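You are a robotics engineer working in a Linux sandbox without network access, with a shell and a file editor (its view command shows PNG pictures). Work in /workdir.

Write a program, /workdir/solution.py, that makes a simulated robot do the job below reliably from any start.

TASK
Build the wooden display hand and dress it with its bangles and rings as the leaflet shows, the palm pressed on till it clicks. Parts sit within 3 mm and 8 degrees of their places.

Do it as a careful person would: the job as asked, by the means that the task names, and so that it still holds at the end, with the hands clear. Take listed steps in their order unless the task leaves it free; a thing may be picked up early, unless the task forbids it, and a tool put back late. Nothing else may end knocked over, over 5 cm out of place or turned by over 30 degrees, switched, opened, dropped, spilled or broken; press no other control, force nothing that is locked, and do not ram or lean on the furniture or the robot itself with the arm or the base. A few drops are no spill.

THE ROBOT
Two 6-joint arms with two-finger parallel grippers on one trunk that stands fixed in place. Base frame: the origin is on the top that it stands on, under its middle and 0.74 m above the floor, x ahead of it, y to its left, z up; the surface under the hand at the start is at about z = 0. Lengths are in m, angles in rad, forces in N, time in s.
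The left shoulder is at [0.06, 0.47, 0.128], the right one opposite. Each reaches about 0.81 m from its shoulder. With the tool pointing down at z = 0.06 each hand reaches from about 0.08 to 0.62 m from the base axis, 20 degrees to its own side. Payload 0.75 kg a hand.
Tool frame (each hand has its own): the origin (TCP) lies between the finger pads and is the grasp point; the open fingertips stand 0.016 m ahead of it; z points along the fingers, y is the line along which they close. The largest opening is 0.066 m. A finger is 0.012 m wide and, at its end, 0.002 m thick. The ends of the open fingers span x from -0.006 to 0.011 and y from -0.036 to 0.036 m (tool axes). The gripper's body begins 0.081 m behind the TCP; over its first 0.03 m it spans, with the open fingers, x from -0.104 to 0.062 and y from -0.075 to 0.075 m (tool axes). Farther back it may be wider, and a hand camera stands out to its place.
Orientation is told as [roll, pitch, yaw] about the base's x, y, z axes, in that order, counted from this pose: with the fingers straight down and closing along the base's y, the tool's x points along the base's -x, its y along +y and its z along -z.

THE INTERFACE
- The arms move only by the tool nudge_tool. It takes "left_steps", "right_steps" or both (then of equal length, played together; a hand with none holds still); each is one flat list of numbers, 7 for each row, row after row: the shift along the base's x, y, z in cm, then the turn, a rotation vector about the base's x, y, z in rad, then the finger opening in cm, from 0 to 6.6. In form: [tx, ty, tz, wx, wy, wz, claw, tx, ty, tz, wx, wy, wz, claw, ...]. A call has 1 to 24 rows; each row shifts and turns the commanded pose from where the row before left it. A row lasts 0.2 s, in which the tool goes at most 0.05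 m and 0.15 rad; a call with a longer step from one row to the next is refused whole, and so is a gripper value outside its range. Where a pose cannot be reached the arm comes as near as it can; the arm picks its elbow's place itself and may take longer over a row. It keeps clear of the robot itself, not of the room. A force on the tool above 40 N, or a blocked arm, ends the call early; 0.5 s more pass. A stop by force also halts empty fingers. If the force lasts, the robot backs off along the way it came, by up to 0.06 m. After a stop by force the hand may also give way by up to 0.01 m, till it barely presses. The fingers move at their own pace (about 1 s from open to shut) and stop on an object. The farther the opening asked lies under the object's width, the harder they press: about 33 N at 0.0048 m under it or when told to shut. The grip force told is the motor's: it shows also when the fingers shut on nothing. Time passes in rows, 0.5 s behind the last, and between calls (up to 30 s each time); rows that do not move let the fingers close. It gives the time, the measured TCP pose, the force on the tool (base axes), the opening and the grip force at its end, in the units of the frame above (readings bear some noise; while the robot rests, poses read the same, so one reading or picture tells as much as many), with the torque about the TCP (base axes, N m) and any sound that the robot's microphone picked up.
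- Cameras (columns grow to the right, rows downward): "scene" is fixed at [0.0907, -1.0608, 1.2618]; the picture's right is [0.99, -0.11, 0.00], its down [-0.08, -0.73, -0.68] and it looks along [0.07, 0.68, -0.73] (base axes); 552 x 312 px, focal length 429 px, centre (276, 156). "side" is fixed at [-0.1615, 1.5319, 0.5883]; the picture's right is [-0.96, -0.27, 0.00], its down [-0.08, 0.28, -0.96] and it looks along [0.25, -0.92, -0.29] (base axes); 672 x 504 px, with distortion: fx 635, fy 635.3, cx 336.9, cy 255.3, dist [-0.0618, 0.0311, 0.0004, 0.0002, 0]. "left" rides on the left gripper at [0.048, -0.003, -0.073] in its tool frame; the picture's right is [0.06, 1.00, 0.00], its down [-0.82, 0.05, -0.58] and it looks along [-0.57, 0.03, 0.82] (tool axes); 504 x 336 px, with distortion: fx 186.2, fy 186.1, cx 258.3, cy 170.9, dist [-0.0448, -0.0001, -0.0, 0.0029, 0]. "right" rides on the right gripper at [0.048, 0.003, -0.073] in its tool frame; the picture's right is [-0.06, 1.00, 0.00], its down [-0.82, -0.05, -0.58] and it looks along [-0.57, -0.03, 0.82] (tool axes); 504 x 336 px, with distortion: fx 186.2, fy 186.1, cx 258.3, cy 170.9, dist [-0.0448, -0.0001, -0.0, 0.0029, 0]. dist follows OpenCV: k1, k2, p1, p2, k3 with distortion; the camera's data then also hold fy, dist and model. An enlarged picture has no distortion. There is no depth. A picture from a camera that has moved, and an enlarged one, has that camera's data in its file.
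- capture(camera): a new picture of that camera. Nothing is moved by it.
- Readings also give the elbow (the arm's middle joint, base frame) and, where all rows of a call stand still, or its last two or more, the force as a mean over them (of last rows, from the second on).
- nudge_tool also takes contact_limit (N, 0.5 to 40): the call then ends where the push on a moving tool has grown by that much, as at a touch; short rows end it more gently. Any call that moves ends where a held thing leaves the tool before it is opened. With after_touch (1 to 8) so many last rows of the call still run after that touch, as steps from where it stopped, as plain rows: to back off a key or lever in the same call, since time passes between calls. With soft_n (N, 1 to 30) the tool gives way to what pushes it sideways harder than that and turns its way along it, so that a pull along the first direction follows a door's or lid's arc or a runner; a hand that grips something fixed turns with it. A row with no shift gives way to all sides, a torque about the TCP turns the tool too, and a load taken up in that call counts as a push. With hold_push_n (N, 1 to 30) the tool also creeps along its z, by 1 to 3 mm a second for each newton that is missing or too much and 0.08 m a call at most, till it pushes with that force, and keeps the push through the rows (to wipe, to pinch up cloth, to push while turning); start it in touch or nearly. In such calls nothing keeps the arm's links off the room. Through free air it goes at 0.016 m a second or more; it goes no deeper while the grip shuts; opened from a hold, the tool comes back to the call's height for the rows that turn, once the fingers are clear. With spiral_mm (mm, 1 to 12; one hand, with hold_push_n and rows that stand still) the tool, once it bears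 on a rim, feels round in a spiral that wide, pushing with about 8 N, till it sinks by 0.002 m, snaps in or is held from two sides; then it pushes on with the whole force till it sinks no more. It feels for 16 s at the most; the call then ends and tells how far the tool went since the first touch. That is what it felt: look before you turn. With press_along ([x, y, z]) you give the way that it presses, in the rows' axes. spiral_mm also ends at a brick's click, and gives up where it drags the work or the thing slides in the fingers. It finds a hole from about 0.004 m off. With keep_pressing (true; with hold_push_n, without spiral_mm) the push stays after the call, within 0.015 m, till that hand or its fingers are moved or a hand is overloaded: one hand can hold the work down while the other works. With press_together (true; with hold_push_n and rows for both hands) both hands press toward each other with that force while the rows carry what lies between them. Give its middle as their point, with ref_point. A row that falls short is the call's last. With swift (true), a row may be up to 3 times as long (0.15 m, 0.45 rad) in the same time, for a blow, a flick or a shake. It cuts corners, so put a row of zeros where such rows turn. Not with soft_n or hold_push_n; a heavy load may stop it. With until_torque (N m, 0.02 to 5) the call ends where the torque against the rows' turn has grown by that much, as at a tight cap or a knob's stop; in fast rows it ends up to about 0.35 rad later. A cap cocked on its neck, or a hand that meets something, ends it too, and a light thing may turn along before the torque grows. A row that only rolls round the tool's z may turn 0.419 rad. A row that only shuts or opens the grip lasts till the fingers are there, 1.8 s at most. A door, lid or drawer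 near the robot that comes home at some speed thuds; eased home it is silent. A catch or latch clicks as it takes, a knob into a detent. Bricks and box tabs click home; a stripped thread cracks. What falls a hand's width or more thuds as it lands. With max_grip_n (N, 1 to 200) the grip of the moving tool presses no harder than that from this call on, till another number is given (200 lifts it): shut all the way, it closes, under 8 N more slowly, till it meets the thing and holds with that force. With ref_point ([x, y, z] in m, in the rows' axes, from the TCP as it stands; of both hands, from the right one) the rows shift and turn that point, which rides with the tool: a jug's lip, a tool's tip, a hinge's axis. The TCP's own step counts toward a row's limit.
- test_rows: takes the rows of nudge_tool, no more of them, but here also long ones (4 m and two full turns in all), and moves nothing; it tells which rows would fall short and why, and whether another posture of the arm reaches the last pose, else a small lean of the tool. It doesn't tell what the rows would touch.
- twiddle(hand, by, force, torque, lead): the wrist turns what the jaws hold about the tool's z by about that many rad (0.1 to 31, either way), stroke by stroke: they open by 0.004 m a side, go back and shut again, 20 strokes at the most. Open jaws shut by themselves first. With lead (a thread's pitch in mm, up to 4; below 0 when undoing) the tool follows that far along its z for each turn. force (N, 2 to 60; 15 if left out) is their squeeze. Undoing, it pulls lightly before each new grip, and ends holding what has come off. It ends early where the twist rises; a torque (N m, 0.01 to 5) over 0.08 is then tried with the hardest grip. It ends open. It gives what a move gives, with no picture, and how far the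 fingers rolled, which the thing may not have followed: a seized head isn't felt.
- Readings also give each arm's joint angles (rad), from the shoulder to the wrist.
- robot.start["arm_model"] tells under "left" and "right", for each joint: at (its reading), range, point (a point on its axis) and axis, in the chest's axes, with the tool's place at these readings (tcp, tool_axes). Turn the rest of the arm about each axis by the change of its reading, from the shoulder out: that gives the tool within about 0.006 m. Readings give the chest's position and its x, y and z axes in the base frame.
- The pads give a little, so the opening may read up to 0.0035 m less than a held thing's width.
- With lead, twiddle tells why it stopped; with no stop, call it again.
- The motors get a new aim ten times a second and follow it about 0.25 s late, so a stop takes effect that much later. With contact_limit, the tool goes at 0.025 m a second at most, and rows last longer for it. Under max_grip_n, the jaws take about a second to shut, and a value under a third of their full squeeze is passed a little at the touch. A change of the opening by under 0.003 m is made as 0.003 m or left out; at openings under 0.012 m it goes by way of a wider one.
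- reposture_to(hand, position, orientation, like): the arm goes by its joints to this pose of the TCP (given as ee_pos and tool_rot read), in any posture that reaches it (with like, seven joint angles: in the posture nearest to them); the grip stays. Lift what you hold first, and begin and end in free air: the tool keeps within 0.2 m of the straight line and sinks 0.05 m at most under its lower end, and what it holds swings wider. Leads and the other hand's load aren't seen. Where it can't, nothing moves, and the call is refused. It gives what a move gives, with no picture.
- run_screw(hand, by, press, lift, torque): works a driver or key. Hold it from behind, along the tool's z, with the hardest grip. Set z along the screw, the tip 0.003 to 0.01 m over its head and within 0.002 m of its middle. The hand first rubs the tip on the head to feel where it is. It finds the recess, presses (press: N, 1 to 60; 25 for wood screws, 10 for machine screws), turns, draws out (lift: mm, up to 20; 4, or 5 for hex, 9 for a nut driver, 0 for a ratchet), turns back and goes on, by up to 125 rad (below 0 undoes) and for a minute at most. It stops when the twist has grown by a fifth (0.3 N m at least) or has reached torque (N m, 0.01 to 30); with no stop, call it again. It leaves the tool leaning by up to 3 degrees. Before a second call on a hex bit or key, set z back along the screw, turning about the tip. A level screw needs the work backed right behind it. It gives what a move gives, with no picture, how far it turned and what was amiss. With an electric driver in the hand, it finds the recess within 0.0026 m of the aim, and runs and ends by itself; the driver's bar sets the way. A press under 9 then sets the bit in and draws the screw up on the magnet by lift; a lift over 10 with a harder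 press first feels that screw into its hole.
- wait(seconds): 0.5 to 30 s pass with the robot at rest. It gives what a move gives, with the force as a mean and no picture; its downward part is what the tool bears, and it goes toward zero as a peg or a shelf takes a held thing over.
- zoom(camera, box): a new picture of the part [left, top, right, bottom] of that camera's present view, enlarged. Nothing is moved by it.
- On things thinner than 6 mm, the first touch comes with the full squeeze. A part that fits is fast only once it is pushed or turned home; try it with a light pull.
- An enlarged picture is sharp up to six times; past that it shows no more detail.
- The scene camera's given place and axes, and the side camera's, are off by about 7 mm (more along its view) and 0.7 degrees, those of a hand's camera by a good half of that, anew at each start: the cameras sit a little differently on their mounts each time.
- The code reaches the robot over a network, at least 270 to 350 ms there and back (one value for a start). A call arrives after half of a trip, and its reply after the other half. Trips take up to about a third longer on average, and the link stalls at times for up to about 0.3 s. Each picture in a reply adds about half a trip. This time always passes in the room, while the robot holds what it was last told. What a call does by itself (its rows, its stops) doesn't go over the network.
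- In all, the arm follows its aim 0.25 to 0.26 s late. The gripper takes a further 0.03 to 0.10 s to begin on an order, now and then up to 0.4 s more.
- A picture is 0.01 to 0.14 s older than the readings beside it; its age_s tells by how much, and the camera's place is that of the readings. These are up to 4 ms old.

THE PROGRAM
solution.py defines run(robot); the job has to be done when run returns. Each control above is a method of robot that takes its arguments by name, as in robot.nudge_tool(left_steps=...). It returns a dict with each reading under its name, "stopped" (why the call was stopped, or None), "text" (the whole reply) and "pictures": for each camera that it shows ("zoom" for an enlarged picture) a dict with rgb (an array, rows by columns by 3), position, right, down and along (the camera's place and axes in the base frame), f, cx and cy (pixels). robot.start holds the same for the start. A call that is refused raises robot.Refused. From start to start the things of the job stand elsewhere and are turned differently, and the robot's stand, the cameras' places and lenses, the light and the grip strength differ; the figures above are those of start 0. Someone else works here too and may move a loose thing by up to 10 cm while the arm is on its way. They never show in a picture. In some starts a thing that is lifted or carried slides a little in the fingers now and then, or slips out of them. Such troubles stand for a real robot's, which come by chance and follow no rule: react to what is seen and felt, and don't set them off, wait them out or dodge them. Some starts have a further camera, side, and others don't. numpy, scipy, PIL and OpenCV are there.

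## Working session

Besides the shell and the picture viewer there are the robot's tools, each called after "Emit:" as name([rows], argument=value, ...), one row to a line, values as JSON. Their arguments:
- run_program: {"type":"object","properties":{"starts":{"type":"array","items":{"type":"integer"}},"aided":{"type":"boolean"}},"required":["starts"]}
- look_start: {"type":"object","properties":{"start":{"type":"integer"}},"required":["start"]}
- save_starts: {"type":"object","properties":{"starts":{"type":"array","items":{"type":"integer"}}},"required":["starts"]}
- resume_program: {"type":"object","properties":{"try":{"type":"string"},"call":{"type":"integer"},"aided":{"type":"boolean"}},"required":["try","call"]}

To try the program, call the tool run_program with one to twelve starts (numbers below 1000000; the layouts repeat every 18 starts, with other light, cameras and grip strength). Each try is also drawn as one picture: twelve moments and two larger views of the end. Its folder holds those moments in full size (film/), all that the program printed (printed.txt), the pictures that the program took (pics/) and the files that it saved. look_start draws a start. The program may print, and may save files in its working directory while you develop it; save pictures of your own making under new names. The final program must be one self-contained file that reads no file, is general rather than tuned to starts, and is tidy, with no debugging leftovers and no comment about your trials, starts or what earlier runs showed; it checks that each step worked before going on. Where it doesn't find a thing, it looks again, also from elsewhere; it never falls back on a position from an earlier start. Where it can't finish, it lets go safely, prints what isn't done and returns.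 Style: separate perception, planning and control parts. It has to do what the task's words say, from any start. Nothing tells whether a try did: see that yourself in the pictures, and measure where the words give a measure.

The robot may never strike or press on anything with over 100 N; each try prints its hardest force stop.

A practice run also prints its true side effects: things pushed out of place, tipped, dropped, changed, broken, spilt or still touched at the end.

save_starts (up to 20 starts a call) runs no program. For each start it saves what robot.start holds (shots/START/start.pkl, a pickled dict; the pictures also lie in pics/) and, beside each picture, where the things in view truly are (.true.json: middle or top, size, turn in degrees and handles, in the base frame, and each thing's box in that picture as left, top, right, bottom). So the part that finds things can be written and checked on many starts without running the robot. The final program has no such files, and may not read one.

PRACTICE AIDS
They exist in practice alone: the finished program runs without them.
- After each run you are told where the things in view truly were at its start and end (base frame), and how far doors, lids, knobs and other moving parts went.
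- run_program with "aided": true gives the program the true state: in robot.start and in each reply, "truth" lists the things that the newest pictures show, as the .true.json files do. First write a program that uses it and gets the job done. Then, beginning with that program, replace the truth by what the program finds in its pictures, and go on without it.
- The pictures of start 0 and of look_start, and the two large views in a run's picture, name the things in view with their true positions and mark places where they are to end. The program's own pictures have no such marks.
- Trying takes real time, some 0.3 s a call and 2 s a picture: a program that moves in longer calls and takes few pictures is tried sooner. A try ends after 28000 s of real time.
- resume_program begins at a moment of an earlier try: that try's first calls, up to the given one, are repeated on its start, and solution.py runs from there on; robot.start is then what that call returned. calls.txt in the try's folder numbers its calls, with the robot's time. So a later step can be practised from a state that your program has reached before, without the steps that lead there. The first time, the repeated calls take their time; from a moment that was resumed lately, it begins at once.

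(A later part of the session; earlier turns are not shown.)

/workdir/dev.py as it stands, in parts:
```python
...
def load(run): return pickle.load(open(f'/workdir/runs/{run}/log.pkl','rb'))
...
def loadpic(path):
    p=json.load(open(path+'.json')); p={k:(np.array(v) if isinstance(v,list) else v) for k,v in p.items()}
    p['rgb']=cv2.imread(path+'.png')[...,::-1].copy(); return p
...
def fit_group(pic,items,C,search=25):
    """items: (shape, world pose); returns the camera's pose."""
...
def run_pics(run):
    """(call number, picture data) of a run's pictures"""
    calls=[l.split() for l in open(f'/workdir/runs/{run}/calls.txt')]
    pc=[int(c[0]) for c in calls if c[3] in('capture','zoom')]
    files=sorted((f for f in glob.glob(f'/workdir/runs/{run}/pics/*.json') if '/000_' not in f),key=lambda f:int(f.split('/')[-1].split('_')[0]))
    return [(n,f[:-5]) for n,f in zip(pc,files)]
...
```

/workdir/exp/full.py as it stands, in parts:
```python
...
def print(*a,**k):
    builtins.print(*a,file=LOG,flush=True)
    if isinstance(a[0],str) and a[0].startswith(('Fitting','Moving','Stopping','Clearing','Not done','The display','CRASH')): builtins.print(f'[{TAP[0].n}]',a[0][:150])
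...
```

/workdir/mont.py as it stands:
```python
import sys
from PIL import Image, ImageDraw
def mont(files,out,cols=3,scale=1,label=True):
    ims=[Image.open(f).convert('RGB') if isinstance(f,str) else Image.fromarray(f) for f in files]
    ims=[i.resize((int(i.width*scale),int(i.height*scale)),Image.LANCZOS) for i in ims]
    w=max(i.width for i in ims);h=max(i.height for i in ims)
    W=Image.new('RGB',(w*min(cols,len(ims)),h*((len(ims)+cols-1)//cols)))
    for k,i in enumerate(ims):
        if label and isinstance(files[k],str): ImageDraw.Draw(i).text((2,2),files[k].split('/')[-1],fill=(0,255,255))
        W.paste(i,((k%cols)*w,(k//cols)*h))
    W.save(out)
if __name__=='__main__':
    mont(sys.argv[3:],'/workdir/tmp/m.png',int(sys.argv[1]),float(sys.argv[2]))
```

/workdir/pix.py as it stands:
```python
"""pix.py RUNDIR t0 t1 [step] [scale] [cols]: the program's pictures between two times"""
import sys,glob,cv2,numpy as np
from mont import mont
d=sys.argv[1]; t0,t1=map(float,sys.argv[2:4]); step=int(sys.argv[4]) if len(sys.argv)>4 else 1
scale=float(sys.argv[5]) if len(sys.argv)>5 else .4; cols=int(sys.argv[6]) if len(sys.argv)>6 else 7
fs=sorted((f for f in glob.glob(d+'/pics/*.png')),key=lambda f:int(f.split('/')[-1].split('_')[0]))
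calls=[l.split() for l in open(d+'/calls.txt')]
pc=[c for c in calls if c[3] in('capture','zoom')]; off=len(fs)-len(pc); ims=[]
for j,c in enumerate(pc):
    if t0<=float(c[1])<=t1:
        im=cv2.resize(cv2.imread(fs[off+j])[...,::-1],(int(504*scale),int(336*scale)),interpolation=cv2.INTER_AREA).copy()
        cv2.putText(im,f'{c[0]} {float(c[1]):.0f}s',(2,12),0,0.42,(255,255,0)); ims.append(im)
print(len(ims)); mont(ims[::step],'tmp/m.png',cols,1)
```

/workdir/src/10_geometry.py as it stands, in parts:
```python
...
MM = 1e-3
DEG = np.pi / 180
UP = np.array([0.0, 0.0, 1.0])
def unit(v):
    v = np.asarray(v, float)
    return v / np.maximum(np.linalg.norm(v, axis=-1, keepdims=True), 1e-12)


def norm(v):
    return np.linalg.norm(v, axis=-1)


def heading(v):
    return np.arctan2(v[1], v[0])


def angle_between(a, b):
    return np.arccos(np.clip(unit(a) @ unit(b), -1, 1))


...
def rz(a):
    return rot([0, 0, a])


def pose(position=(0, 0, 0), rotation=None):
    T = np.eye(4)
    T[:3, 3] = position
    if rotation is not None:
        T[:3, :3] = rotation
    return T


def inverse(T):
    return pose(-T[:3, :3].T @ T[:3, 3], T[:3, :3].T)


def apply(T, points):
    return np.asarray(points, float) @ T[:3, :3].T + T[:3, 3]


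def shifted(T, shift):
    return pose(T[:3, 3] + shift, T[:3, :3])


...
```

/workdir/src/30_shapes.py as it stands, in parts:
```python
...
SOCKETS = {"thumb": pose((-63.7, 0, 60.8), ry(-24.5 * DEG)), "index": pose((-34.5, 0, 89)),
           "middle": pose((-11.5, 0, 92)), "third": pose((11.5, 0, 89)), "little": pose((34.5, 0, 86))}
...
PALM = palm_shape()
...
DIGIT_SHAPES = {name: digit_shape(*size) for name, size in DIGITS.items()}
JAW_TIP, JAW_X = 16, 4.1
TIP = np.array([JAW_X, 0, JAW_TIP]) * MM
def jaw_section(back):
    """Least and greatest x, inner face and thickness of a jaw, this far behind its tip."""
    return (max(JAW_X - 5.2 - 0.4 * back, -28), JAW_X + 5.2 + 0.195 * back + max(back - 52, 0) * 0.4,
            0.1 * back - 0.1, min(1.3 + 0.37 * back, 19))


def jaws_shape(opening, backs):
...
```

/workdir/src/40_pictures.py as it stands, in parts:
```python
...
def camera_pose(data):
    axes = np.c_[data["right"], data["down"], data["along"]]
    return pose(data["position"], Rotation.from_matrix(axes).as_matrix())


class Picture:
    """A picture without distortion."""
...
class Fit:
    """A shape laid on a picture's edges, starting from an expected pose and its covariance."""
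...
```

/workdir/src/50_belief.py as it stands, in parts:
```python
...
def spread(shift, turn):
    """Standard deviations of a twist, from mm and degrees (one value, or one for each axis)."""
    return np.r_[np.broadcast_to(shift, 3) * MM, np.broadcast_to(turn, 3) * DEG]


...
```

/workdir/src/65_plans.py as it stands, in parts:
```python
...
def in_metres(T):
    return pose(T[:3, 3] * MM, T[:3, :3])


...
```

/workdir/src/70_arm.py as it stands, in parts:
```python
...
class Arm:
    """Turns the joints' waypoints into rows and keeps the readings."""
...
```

View /workdir/tmp/ends052.png

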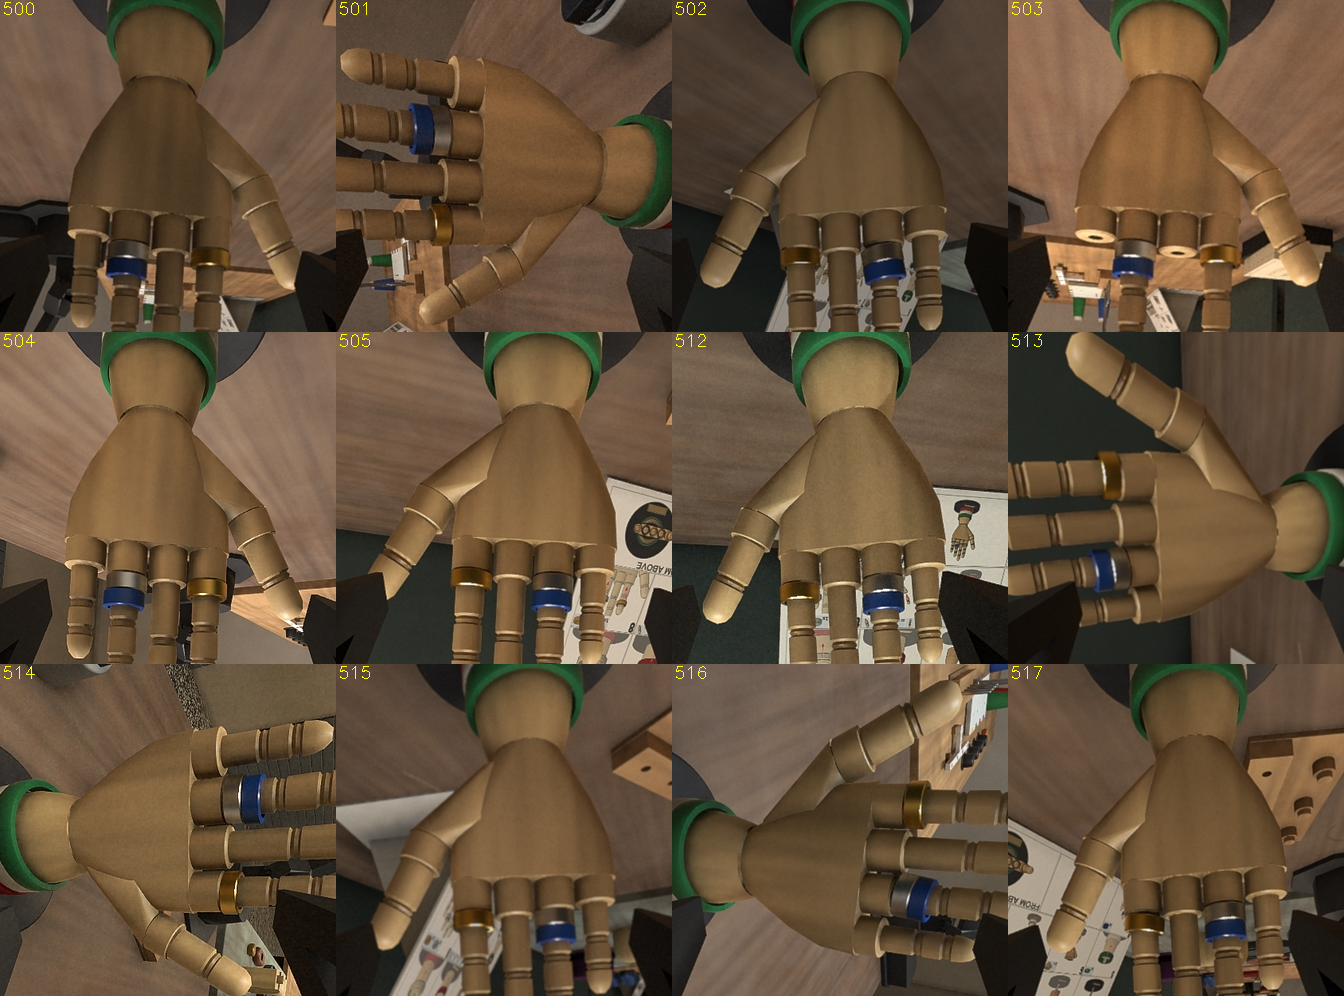

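View /workdir/runs/052_start503/film.png

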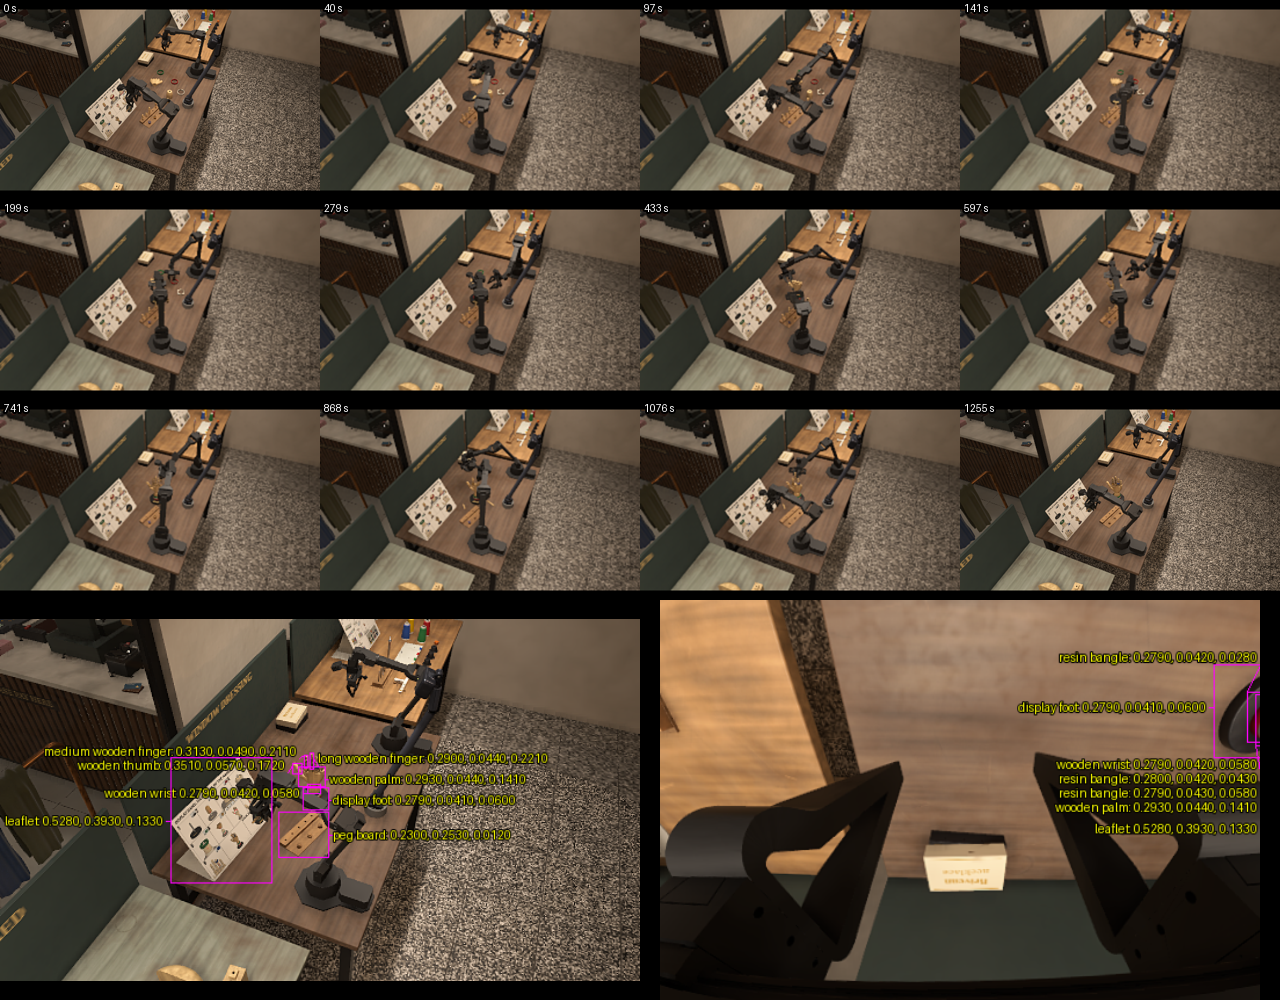

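```bash
cd /workdir && python3 pix.py runs/052_start503 775 885 1 0.36 8 && cp tmp/m.png tmp/a.png
```

```text
34
```

View /workdir/tmp/a.png

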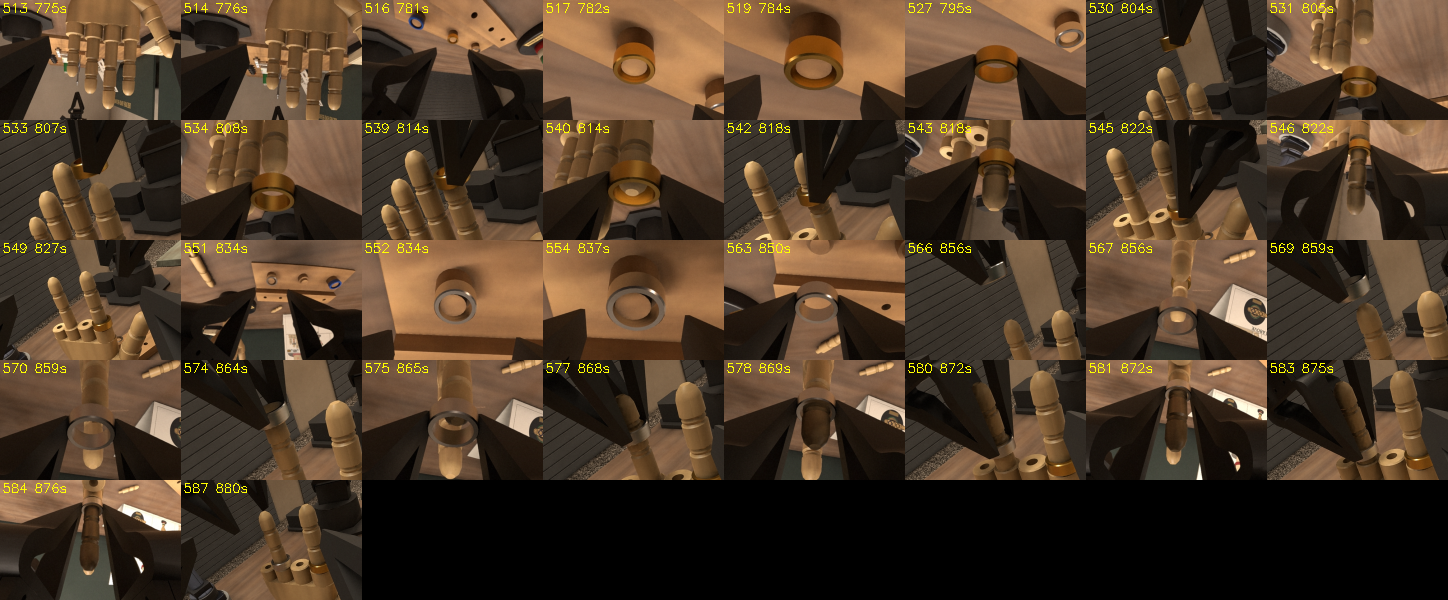

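```bash
cd /workdir && python3 pix.py runs/052_start503 813 819 1 1.2 2 && cp tmp/m.png tmp/a.png; sed -n 1,46p src/65_plans.py
```

```text
4
# ======================================================================================
# Planning: grasps, seats and the place of the foot
# ======================================================================================

STAND_OFF = pose((0, 0, -0.055))
TURNS = [pose((0, 0, 0), rz(a)) for a in np.arange(0, 360, 15) * DEG]
PLACES = np.array([(x, y, 0) for x in np.arange(0.16, 0.45, 0.04) for y in np.arange(-0.44, 0.45, 0.04)])


def in_metres(T):
    return pose(T[:3, 3] * MM, T[:3, :3])


class Grasp:
    """The tool's pose in a part's frame, with the opening before (mm), the part's width (mm) and the squeeze (N)."""

    def __init__(self, point, axes, beyond, opening, width, squeeze, merit, back=STAND_OFF):
        self.pose = pose(np.array(point) * MM, axes) @ pose(UP * beyond * MM - TIP)
        self.opening, self.width, self.squeeze, self.merit = opening * MM, width * MM, squeeze, merit
        self.back = back


def grasps(name):
    """The ways to hold a part; a round part may be turned freely in each."""
    def tilted(tilts, best):
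        return [(tool_axes(0, t * DEG), abs(np.sin(t * DEG)), -abs(t - best) / 60) for t in tilts]

    if name == "foot":
        return [Grasp((0, 0, z), rz(a) @ axes, 11, 30, 5, 200, 2 * merit - z / 100, pose(-UP * (150 - z) * MM))
                for z in (48, 108) for a in (0, np.pi) for axes, _, merit in tilted((12, 25, 40), 25)]
    if name == "wrist":
        return [Grasp((0, 0, 42), axes, 6 * lean, 66, 56.5, 200, merit)
                for axes, lean, merit in tilted((-15, 0, 15, 30, 45, 60, 70), 20)]
    if name == "palm":
        neck, socket = apply(SOCKETS["thumb"], (-1, 0, -4)), SOCKETS["thumb"][:3, :3]
        return [Grasp(neck, socket @ rz(face * lean * DEG) @ rx(face * (90 + tilt) * DEG) @ rz(face * roll * DEG),
                      6.6, 29, 23.6, 200, -roll / 600 - abs(lean - 19) / 15 - abs(tilt - 10) / 30)
                for face, lean, tilt, roll in product((1, -1), (13, 19, 25), (0, 10, 20), (90, -90))]
    if name in BANGLES:
        return [Grasp((0, y, 5.5 + 3 * lean), axes, 0, 22, 4.8, 200, merit)
                for y in (32.1, -32.1) for axes, lean, merit in tilted((-15, 0, 15, 30, 45), 10)]
    if name in DIGITS:
        radius, length, _ = DIGITS[name]
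        height = length * (0.65 if name == "little" else 0.55)  # On a finger the tips close between two knuckles.
        return [Grasp((0, 0, height), axes, 4.5, 2 * radius + 14, 1.92 * radius, 200, merit)
                for axes, _, merit in tilted((0, 15, 30, 45, 60, 75, 90, 110, 130), 30)]
```

View /workdir/tmp/a.png

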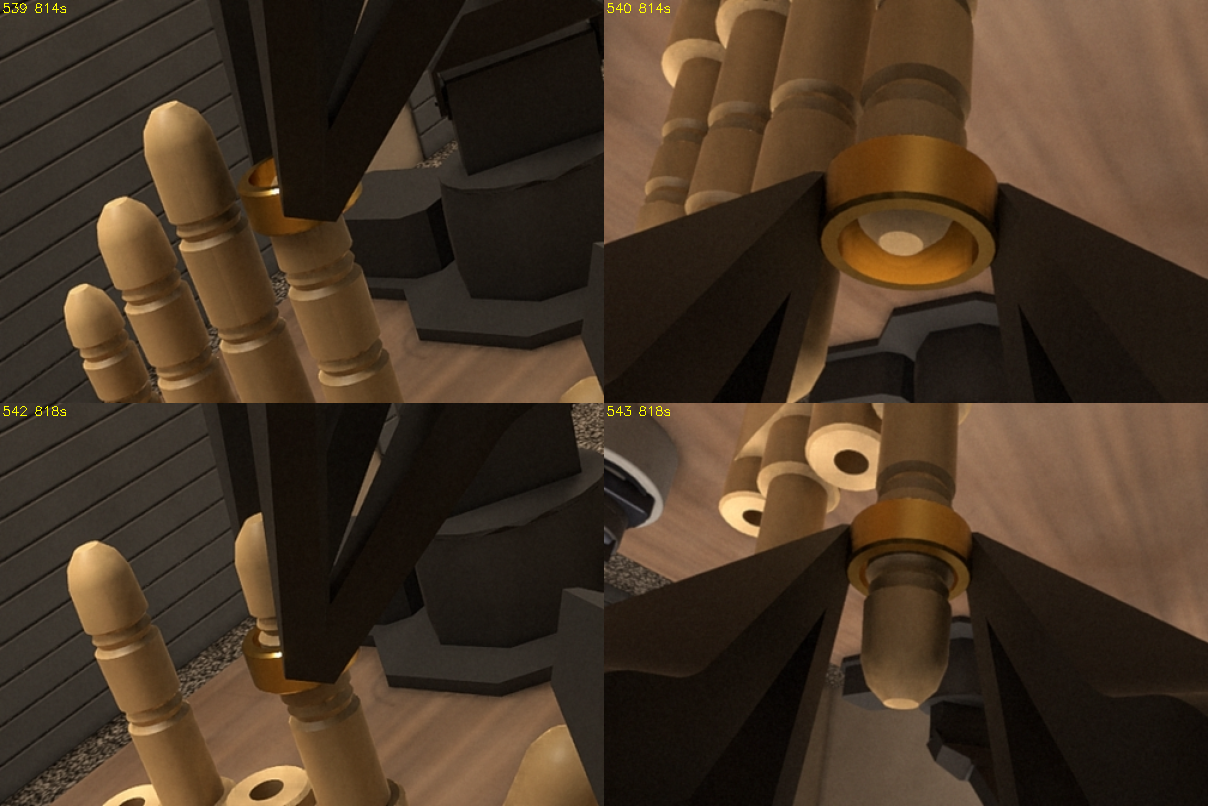

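```bash
cd /workdir && sed -n 136,157p src/30_shapes.py && sed -n 1,105p src/60_room.py
```

```text
def jaw_section(back):
    """Least and greatest x, inner face and thickness of a jaw, this far behind its tip."""
    return (max(JAW_X - 5.2 - 0.4 * back, -28), JAW_X + 5.2 + 0.195 * back + max(back - 52, 0) * 0.4,
            0.1 * back - 0.1, min(1.3 + 0.37 * back, 19))


def jaws_shape(opening, backs):
    lofts = []
    for side in (1, -1):
        rings = []
        for back in backs:
            low, high, inner, thick = jaw_section(back)
            middle = ((low + high) / 2, side * (opening / MM / 2 + inner + thick / 2), 0)
            rings.append(bar([((high - low) / 2, thick / 2, JAW_TIP - back)])[0] + middle)
        lofts.append(np.array(rings + [np.tile(rings[-1].mean(0), (4, 1))]))
    return Shape(*lofts)


GRIPPER_BODY = Shape(block(22, 76, -100, -76), block(32, 28, -220, -100) - (10, 0, 0),
                     block(38, 26, -138, -95) - (78, 0, 0), block(20, 12, -96, -74) + (40, 0, 0))


# ======================================================================================
# Planning: free space, paths and viewpoints
# ======================================================================================

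OPEN = 0.066
BODY_BALLS = np.array([*[(x, y, -88, 17) for x in (-9, 7) for y in range(-63, 64, 21)],
                       (30, 0, -89, 12), (47, 0, -85, 16), (-12, 0, -120, 34), (-8, 0, -155, 34), (-58, 0, -122, 22),
                       *[(x, y, z, 22) for x, z in ((-80, -121), (-99, -112)) for y in (-10, 10)]]) * MM
MAST_BALLS = np.vstack([np.linspace((0, 0, 0.06, 0.032), (-0.17, 0, 0.55, 0.032), 18), (-0.12, 0, 0.63, 0.08)])
JAW_BACKS = (0.7, 5, 10, 16, 24, 34, 46, 60, 76)
NIMBLE = np.r_[np.repeat(np.interp(JAW_BACKS, (10, 76), (4, 1.5)), 8), np.ones(len(BODY_BALLS))]


def hand_balls(opening):
    """Balls (x, y, z, radius) that fill the jaws and the gripper's body, in the tool's frame."""
    balls = []
    for back in JAW_BACKS:
        low, high, inner, thick = jaw_section(min(back, 65))
        for x in np.linspace(low + thick / 4, high - thick / 4, 4):
            balls += [(x, side * (opening / MM / 2 + inner + thick / 2), JAW_TIP - back, thick / 2) for side in (1, -1)]
    return np.vstack([np.array(balls) * MM, BODY_BALLS])


def moved_balls(T, balls):
    return np.c_[apply(T, balls[:, :3]), balls[:, 3]]


def arm_balls(points):
    """Balls along the upper arm, then along the forearm."""
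    return np.vstack([np.c_[np.linspace(points[1], points[2], 8), np.full(8, 0.048)],
                      np.c_[np.linspace(points[2], points[3], 9)[1:], np.full(8, 0.036)]])


def ball_gaps(a, b):
    return (cdist(a[:, :3], b[:, :3]) - b[:, 3]).min(1, initial=1.0) - a[:, 3]


def other_side(side):
    return "left" if side == "right" else "right"


class Room:
    """What one arm has to keep clear of, as believed now."""

    def __init__(self, belief, side, opening=None, ignore=(), alone=False, reserved=()):
        self.kin = belief.arms[side].kin
        self.hand = hand_balls(belief.arms[side].opening if opening is None else opening)
        self.load = np.zeros((0, 4))
        placed = [(np.eye(4), solid) for solid in self.furniture(belief)]
        for name in belief.things():
            if name in ignore:
                continue
            if belief.root(name) == side:
                skin = apply(belief.between(side, name), KIT[name].skin)
                self.load = np.vstack([self.load, np.c_[skin, np.zeros(len(skin))]])
            else:
                T = levelled(belief.pose(name)) if name in SCENERY else belief.pose(name)
                placed += [(T, solid) for solid in KIT[name].solids]
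        views = np.array([inverse(T @ solid.local) for T, solid in placed])
        self.turns, self.shifts = views[:, :3, :3].reshape(-1, 3).T, views[:, :3, 3]
        self.sizes = np.array([solid.sizes for _, solid in placed])
        lowest = (apply(belief.pose(side), np.vstack([self.hand, self.load])[:, :3]))[:, 2].min()
        self.floor = np.clip(lowest - 0.03, 0, ROD_TOP * MM) if belief.lacks_parts() else 0
        mate, self.mate = belief.arms[other_side(side)], np.zeros((0, 4))
        for joints in [] if alone else [belief.true_joints(mate.side), *reserved]:
            T, points, _ = mate.kin.chain(joints)
            self.mate = np.vstack([self.mate, moved_balls(T, hand_balls(mate.opening))[::3], arm_balls(points)])
        self.mate[:, 3] += np.minimum(0.6 * self.mate[:, 3], 0.012)
        self.balls = np.vstack([MAST_BALLS, self.mate])

    @staticmethod
    def furniture(belief):
        """The robot's own stands and the screen behind the table; until found, wherever the leaflet may be."""
        solids = [drum(48, 0, 75)]
        for arm in belief.arms.values():
            x, y, _ = arm.kin.shoulder / MM
            solids += [drum(110, 0, 22, at=pose((x, y, 0))), drum(72, 0, 95, at=pose((x, y, 0))),
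                       Solid(75, 60, 0, 70, at=pose((x - 130, y, 0)))]
        if "leaflet" in belief:
            back = max(belief.pose("leaflet")[0, 3] / MM + 105, 660)
            return solids + [Solid(50, 900, 0, 480, at=pose((back + 50, 0, 0)))]
        return solids + [Solid(50, 900, 0, 480, at=pose((710, 0, 0))), Solid(100, 450, 0, 270, at=pose((610, 250, 0)))]

    def distances(self, points):
        p = np.abs((points @ self.turns).reshape(len(points), -1, 3) + self.shifts) - self.sizes[:, :3]
        flat = np.hypot(*np.maximum(p[..., :2], 0).T).T + np.minimum(p[..., :2].max(2), 0) - self.sizes[:, 3]
        flat = np.maximum(flat, -flat - self.sizes[:, 4])
        return (np.hypot(np.maximum(flat, 0), np.maximum(p[..., 2], 0))
                + np.minimum(np.maximum(flat, p[..., 2]), 0)).min(1)

    def gaps(self, balls, floor=0.0):
        solids = np.minimum(self.distances(balls[:, :3]), balls[:, 2] - floor) - balls[:, 3]
        return np.minimum(solids, ball_gaps(balls, self.balls))

    def clearance(self, joints, working=False):
        """Least distance of the arm, its hand and its load from anything. At work the jaws need less room."""
        T, points, _ = self.kin.chain(joints)
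        hand, links = moved_balls(T, self.hand if working else np.vstack([self.hand, self.load])), arm_balls(points)
        gaps = self.gaps(np.vstack([hand, links[4:]]), self.floor)
        if working:
            gaps[:len(hand)] = (gaps[:len(hand)] + 1.5 * MM) * NIMBLE
        out = (points[3] - points[0]) @ rz(joints[0])[:, 0]
        return min(gaps.min(), ball_gaps(hand, links[:-3]).min() + 0.005, out - 0.05)

    def apart(self, joints):
```

```bash
cd /workdir && sed -n '/^def fit_group/,$p' dev.py; python3 - <<'EOF'
import glob,json
d='runs/052_start503'
fs=sorted(glob.glob(d+'/pics/*.png'),key=lambda f:int(f.split('/')[-1].split('_')[0]))
pc=[l.split() for l in open(d+'/calls.txt') if l.split()[3] in('capture','zoom')]; off=len(fs)-len(pc)
for j,c in enumerate(pc):
    if 530<=int(c[0])<=546: print(c[0],fs[off+j][-14:],json.load(open(fs[off+j][:-3]+'json')))
EOF
```

```text
def fit_group(pic,items,C,search=25):
    """items: (shape, world pose); returns the camera's pose."""
    V=inverse(C)
    for it,reach in enumerate((0,10,6,4,3)):
        pl=[(s,V@T) for s,T in items]
        O=[Outline(pic,s,M,[x for x in pl if x[1] is not M],3) for s,M in pl]
        k=[i for i,o in enumerate(O) if len(o)]
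        A=[O[i].at(pl[i][1]) for i in k]; seen,px,n=(np.vstack([a[j] for a in A]) for j in range(3))
        if not reach:
            best=None
            for a in np.arange(-6,7,1.5)*DEG:
                s2=seen@rz(a).T; p2=pic.project(s2); ok=pic.holds(p2)
                sc=cv2.GaussianBlur(pic.match(p2[ok],n[ok],search),(0,0),1.5); y,x=np.unravel_index(sc.argmax(),sc.shape)
                if best is None or sc.max()>best[0]:
                    m=p2.mean(0); best=(sc.max(),swing(np.r_[pic.rays(m),1],np.r_[pic.rays(m+(x-search,y-search)),1])@rz(a))
            V=pose((0,0,0),best[1])@V; continue
        off,st=pic.steps(px,n,reach); D=np.eye(4)
        for sig in np.geomspace(reach/1.5,max(reach/4,0.6),6):
            s2=apply(D,seen); e=off-((pic.project(s2)-px)*n).sum(1)[:,None]
            w=np.minimum(st/0.15,1)**2*np.exp(-e**2/2/sig**2); w=w/(w.sum(1,keepdims=True)+0.15)
            J=cslopes(pic,s2,n); H=J.T@(J*w.sum(1)[:,None])
            D=twist_pose(np.linalg.solve(H+np.diag([1e5]*3+[1e3]*3)*sig**2,J.T@(w*e).sum(1)))@D
        V=D@V
    return inverse(V),float((w.sum(1)>0.4).mean()),H

def cslopes(pic,seen,normals):
    g=np.c_[normals,-(normals*seen[:,:2]).sum(1)/seen[:,2]]*(pic.f/seen[:,2:]); return np.c_[g,np.cross(seen,g)]

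def run_pics(run):
    """(call number, picture data) of a run's pictures"""
    calls=[l.split() for l in open(f'/workdir/runs/{run}/calls.txt')]
    pc=[int(c[0]) for c in calls if c[3] in('capture','zoom')]
    files=sorted((f for f in glob.glob(f'/workdir/runs/{run}/pics/*.json') if '/000_' not in f),key=lambda f:int(f.split('/')[-1].split('_')[0]))
    return [(n,f[:-5]) for n,f in zip(pc,files)]
def fill(pic,sh,M,mask,val):
    for q in pic.project(apply(M,sh.quads))[(apply(M,sh.quads)[...,2]>0.01).all(1)]: cv2.fillConvexPoly(mask,np.round(q).astype(np.int32),val)
530 s/581_zoom.png {'position': [0.4642, -0.0873, 0.3086], 'right': [0.6754, 0.6749, -0.297], 'down': [0.1951, -0.552, -0.8107], 'along': [-0.7111, 0.4896, -0.5045], 'f': 727.1, 'cx': 275.8, 'cy': 447.4, 'age_s': 0.029}
531 s/582_zoom.png {'position': [0.3494, 0.1158, 0.339], 'right': [0.8598, -0.5096, 0.0312], 'down': [-0.2108, -0.2988, 0.9307], 'along': [-0.465, -0.8069, -0.3644], 'f': 413.3, 'cx': 269.9, 'cy': 285.2, 'age_s': 0.048}
533 s/584_zoom.png {'position': [0.4641, -0.0871, 0.3087], 'right': [0.675, 0.6758, -0.296], 'down': [0.1962, -0.5511, -0.8111], 'along': [-0.7112, 0.4894, -0.5046], 'f': 899.8, 'cx': 241.9, 'cy': 441.4, 'age_s': 0.026}
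534 s/585_zoom.png {'position': [0.3516, 0.1143, 0.3188], 'right': [0.8626, -0.5054, 0.0204], 'down': [-0.2111, -0.3228, 0.9226], 'along': [-0.4598, -0.8002, -0.3851], 'f': 509.7, 'cx': 272.6, 'cy': 273.3, 'age_s': 0.031}
539 s/590_zoom.png {'position': [0.4638, -0.0868, 0.3083], 'right': [0.674, 0.6771, -0.2954], 'down': [0.1971, -0.5502, -0.8114], 'along': [-0.7119, 0.4887, -0.5043], 'f': 904.0, 'cx': 215.4, 'cy': 409.2, 'age_s': 0.048}
540 s/591_zoom.png {'position': [0.3555, 0.1124, 0.3038], 'right': [0.8587, -0.5117, -0.0279], 'down': [-0.181, -0.3539, 0.9176], 'along': [-0.4794, -0.7829, -0.3965], 'f': 606.2, 'cx': 275.3, 'cy': 262.9, 'age_s': 0.05}
542 s/593_zoom.png {'position': [0.4638, -0.0866, 0.308], 'right': [0.6735, 0.6775, -0.2956], 'down': [0.1971, -0.5499, -0.8116], 'along': [-0.7125, 0.4884, -0.5039], 'f': 908.2, 'cx': 189.2, 'cy': 363.4, 'age_s': 0.03}
543 s/594_zoom.png {'position': [0.3549, 0.113, 0.278], 'right': [0.8529, -0.5221, -0.0015], 'down': [-0.1971, -0.3246, 0.9251], 'along': [-0.4835, -0.7887, -0.3798], 'f': 424.5, 'cx': 269.3, 'cy': 184.8, 'age_s': 0.046}
545 s/596_zoom.png {'position': [0.4639, -0.0864, 0.3079], 'right': [0.673, 0.6779, -0.2958], 'down': [0.197, -0.5498, -0.8117], 'along': [-0.7129, 0.4879, -0.5036], 'f': 815.0, 'cx': 176.3, 'cy': 302.7, 'age_s': 0.038}
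546 s/598_zoom.png {'position': [0.3556, 0.114, 0.2496], 'right': [0.8579, -0.5137, 0.01], 'down': [-0.2073, -0.3283, 0.9215], 'along': [-0.4701, -0.7927, -0.3882], 'f': 259.8, 'cx': 266.3, 'cy': 116.8, 'age_s': 0.03}
```

```bash
cd /workdir && cat > t40.py <<'EOF'
from dev import *
run='052_start503'; pics=dict(run_pics(run))
P=pose((.279,.041,.0954),rz(-168*DEG))
st=loadpic(f'runs/{run}/pics/000_left')
import pickle
s=pickle.load(open('shots/17/start.pkl','rb'))
class R: start=s
a=Arm(R,'left',{}); mount=inverse(a.pose)@camera_pose(s['pictures']['left'])
for n,names in ((540,('index','middle','third','little')),(543,('index','third')),(546,('index','third'))):
    d=loadpic(pics[n]); pic=Picture(d,'left camera'); C=camera_pose(d)
    jf=Fit(pic,jaws_shape(0.0222,(42,0)),inverse(mount),np.diag(spread(4,.5)**2))
    T=C@jf.placed
    tip=apply(T,TIP); ax=P@in_metres(SOCKETS['index']); C=shifted(C,(ax[:3,3]-tip)*(1,1,0))
    best=None
    for dz in range(-12,13,3):
        r=fit_group(pic,[(PALM,P)]+[(DIGIT_SHAPES[k],P@in_metres(SOCKETS[k])) for k in names],shifted(C,UP*dz*MM))
        if best is None or r[1]>best[1]: best=r
    T=best[0]@jf.placed; L=inverse(P@in_metres(SOCKETS['middle']))@T
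    pts=[]
    for back in np.arange(0,60,1.):
        lo,hi,inn,th=jaw_section(back)
        pts+=[(x,sg*(11.1+inn+t),JAW_TIP-back) for x in np.linspace(lo,hi,8) for sg in(1,-1) for t in np.linspace(0,th,4)]
    q=apply(L,np.array(pts)*MM)/MM; g=np.hypot(norm(q[:,:2]),np.maximum(q[:,2]-72,0))-7.9; i=g.argmin()
    print(n,'jaw sup %.2f group %.2f'%(jf.support,best[1]),'y heading',heading(L[:3,1])/DEG,'tilt',angle_between(L[:3,2],-UP)/DEG,'tip',apply(L,TIP)/MM,'gap',g[i].round(1),'at',q[i].round(1))
EOF
python3 t40.py
```

```text
Traceback (most recent call last):
  File "/workdir/t40.py", line 16, in <module>
    r=fit_group(pic,[(PALM,P)]+[(DIGIT_SHAPES[k],P@in_metres(SOCKETS[k])) for k in names],shifted(C,UP*dz*MM))
  File "/workdir/dev.py", line 56, in fit_group
    m=p2.mean(0); best=(sc.max(),swing(np.r_[pic.rays(m),1],np.r_[pic.rays(m+(x-search,y-search)),1])@rz(a))
                                 ^^^^^
NameError: name 'swing' is not defined
```

```bash
cd /workdir && cat >> dev.py <<'EOF'
def swing(a,b): return Rotation.align_vectors([unit(b)],[unit(a)])[0].as_matrix()
EOF
python3 t40.py
```

```text
540 jaw sup 0.86 group 0.54 y heading 134.66771385816912 tilt 27.871724893615216 tip [-20.879   3.256  56.049] gap 1.0 at [-7.8 -4.4 65.6]
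543 jaw sup 0.89 group 0.64 y heading 133.75610601695686 tilt 29.72200158389739 tip [-21.247   1.174  34.13 ] gap 2.6 at [-9.5 -4.6 36.9]
546 jaw sup 0.94 group 0.49 y heading 133.59991328519155 tilt 29.140917786498203 tip [-24.367  -0.436   5.499] gap 6.1 at [-12.4  -6.6   9.1]
```

```bash
cd /workdir; cat t28.py; sed -n '/^class FootPlanner/,$p' src/65_plans.py; nproc
```

```text
from st import *
import glob,sys,time
S={}
for d in sorted(glob.glob('runs/0[23][2569]_*')):
    fs=sorted(glob.glob(d+'/state*.pkl'),key=lambda f:int(f.split('state')[1][:-4]))
    if len(fs)>4 and int(d[5:8])>24: S[int(d.split('start')[1])%18]=fs[0]
def free(B,n):
    room=Room(B,'left',None,[n,*B.resting_on(n)],True); P=apply(B.pose(n),KIT[n].skin)
    m=B.middle(n)
    return room.distances(P).min()>0.025 and 0.0<m[0]<0.57 and abs(m[1])<0.5
for seed in range(int(sys.argv[1]),int(sys.argv[2])):
    rng=np.random.default_rng(seed); lay=sorted(S)[seed%len(S)]; j=state(S[lay]); B=j.belief; P=Planner(B); t0=time.time(); out=[]
    def park(s):
        k=j.arms[s].kin; y=np.sign(k.shoulder[1]); j.arms[s].stand_at(pose(k.shoulder+(0.22,-0.02*y,0.15),tool_axes(-0.1*y,0))); j.arms[s].opening=OPEN
    for s in j.arms: park(s); B.errors[s]=np.zeros(18)
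    for n in ('foot','palm','wrist',*BANGLES,'thumb','board'):
        T=B.locals[n]
        for _ in range(60):
            m=apply(T,KIT[n].shape.middle); a=rng.uniform(-np.pi,np.pi)*(0.1 if n=='board' else 1)
            B.locals[n]=pose(m+rz(rng.uniform(0,7))[:,0]*rng.uniform(0,.1),rz(a))@pose(-m)@T
            if free(B,n): break
        else: B.locals[n]=T
    def foot():
        fp=FootPlanner(B); r,goal=fp.place()
        for _ in range(6):
            if fp.rehearse(levelled(B.pose('foot')))>=r or not (st:=fp.stroke(goal)): break
            B.locals['foot']=st[3]
    foot()
    for n,seat in SEATS.items():
        c=P.fetching(n)[1]
        if not c and n=='palm': foot(); c=P.fetching(n)[1]; out.append('refoot')
        for _ in range(2):
            if c: break
            t=P.taking(n)
            if not t: out.append(f'NOTAKE {n} {B.middle(n)[:2]} {heading(B.pose(n)[:3,0])/DEG:.0f}'); break
            j.arms[t[0]].stand_at(B.pose(n)@t[2]); j.arms[t[0]].opening=t[1].width; B.hang(n,t[0],spread(0,0)); T=P.laying(t[0],n)
            if T is not None: j.arms[t[0]].stand_at(T)
            B.hang(n,None,spread(0,0)); park(t[0]); c=P.fetching(n)[1]; out.append('relay '+n)
        if not c: out.append(f'FAIL {n} foot {B.middle("foot")[:2]} {heading(B.pose("foot")[:3,0])/DEG:.0f}')
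        B.locals[n],B.parents[n]=seat.pose,seat.bearer
    print(seed,lay,'%.0fs'%(time.time()-t0),out,flush=True)
class FootPlanner:
    """Chooses where the foot should stand for the arms to reach all seats, and the strokes that slide it there."""

    def __init__(self, belief):
        self.belief = belief

    @staticmethod
    def way(start, goal, n=8):
        step = step_between(start, goal)
        return [stepped(start, step * share) for share in np.linspace(0, 1, n + 1)]

    def holds(self, name):
        """Arm, tool pose in the part's frame and rating of the best few ways to take a part."""
        planner = Planner(self.belief)
        holds = [(arm.kin, grasp.pose, planner.picking(side, name, grasp, 0.1)[0])
                 for side, arm in self.belief.arms.items() for grasp in grasps(name)]
        return sorted(holds, key=lambda hold: -hold[2])

    def rehearse(self, foot):
        """Rating of the hardest steps if the foot stands like this."""
        belief, ratings = self.belief.supposing("foot", foot), []
        for name, seat in SEATS.items():
            if belief.parents[name] != seat.bearer and name in ("wrist", "palm", "thumb", "gold ring", "blue ring"):
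                ratings.append(max(Planner(belief).fetching(name)[0], -3))
            belief.locals[name], belief.parents[name] = seat.pose, seat.bearer
        return min(ratings) / 2 + np.mean(ratings) - 8 * max(0.21 - foot[0, 3], 0)

    def place(self):
        """Rating and pose of the place where the foot serves best, of those that it can be slid to."""
        start, planner = levelled(self.belief.pose("foot")), Planner(self.belief)
        room = Room(self.belief, "left", None, ["foot", *self.belief.resting_on("foot")], True)
        palm_holds = [hold for hold in self.holds("palm")[:14:2] if np.isfinite(hold[2])]
        options = []
        for spot in [start[:3, 3], *PLACES[np.abs(PLACES[:, 1]) < 0.16]]:
            gaps = room.distances(np.linspace(start[:3, 3], spot, 20) + UP * 0.004) - 0.066
            if gaps.min() < min(gaps[0], 0.026) - 0.002:
                continue
            reach = 5 * max(spot[0] - 0.28, 0) + 6 * max(0.21 - spot[0], 0) + 5 * max(abs(spot[1] - 0.03) - 0.04, 0)
            for turn in TURNS:
                goal = pose(spot, turn[:3, :3] @ start[:3, :3])
                effort = step_between(start, goal)
                effort = 1.5 * norm(effort[:3]) + 0.08 * norm(effort[3:]) + 0.3
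                palm = max([rating + ease(kin, planner.seat_poses("palm", hold, goal), 0.1)
                            for kin, hold, rating in palm_holds], default=-np.inf)
                options.append((palm - reach - effort - 10 * max(0.04 - gaps[-1], 0), effort, goal))
        tried = [(self.rehearse(start), start)]
        for _, effort, goal in sorted(options, key=lambda option: -option[0]):
            if len(tried) < 8 and all(norm(step_between(goal, T) * (8, 8, 0, 0, 0, 1)) > 0.45 for _, T in tried[1:]):
                tried.append((self.rehearse(goal) - effort, goal))
        return max(tried, key=lambda pair: pair[0])

    def stroke(self, goal):
        """Side, grasp and the foot's poses for the stroke that gets it farthest toward its place."""
        way = self.way(levelled(self.belief.pose("foot")), goal)
        choices = []
        for side in self.belief.arms:
            options = []
            for grasp in grasps("foot"):
                for n in range(2, len(way) + 1):
                    poses = [T @ grasp.pose for T in way[:n]]
                    options.append((grasp.merit + 0.3 * n, [poses[0] @ grasp.back, *poses, poses[-1] @ grasp.back],
                                    (side, grasp, way[0], way[n - 1])))
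            choices.append(best_of(Room(self.belief, side, 0.03, ["foot"], True), options, 0.08))
        return max(choices, key=lambda choice: choice[0])[1]


2
```

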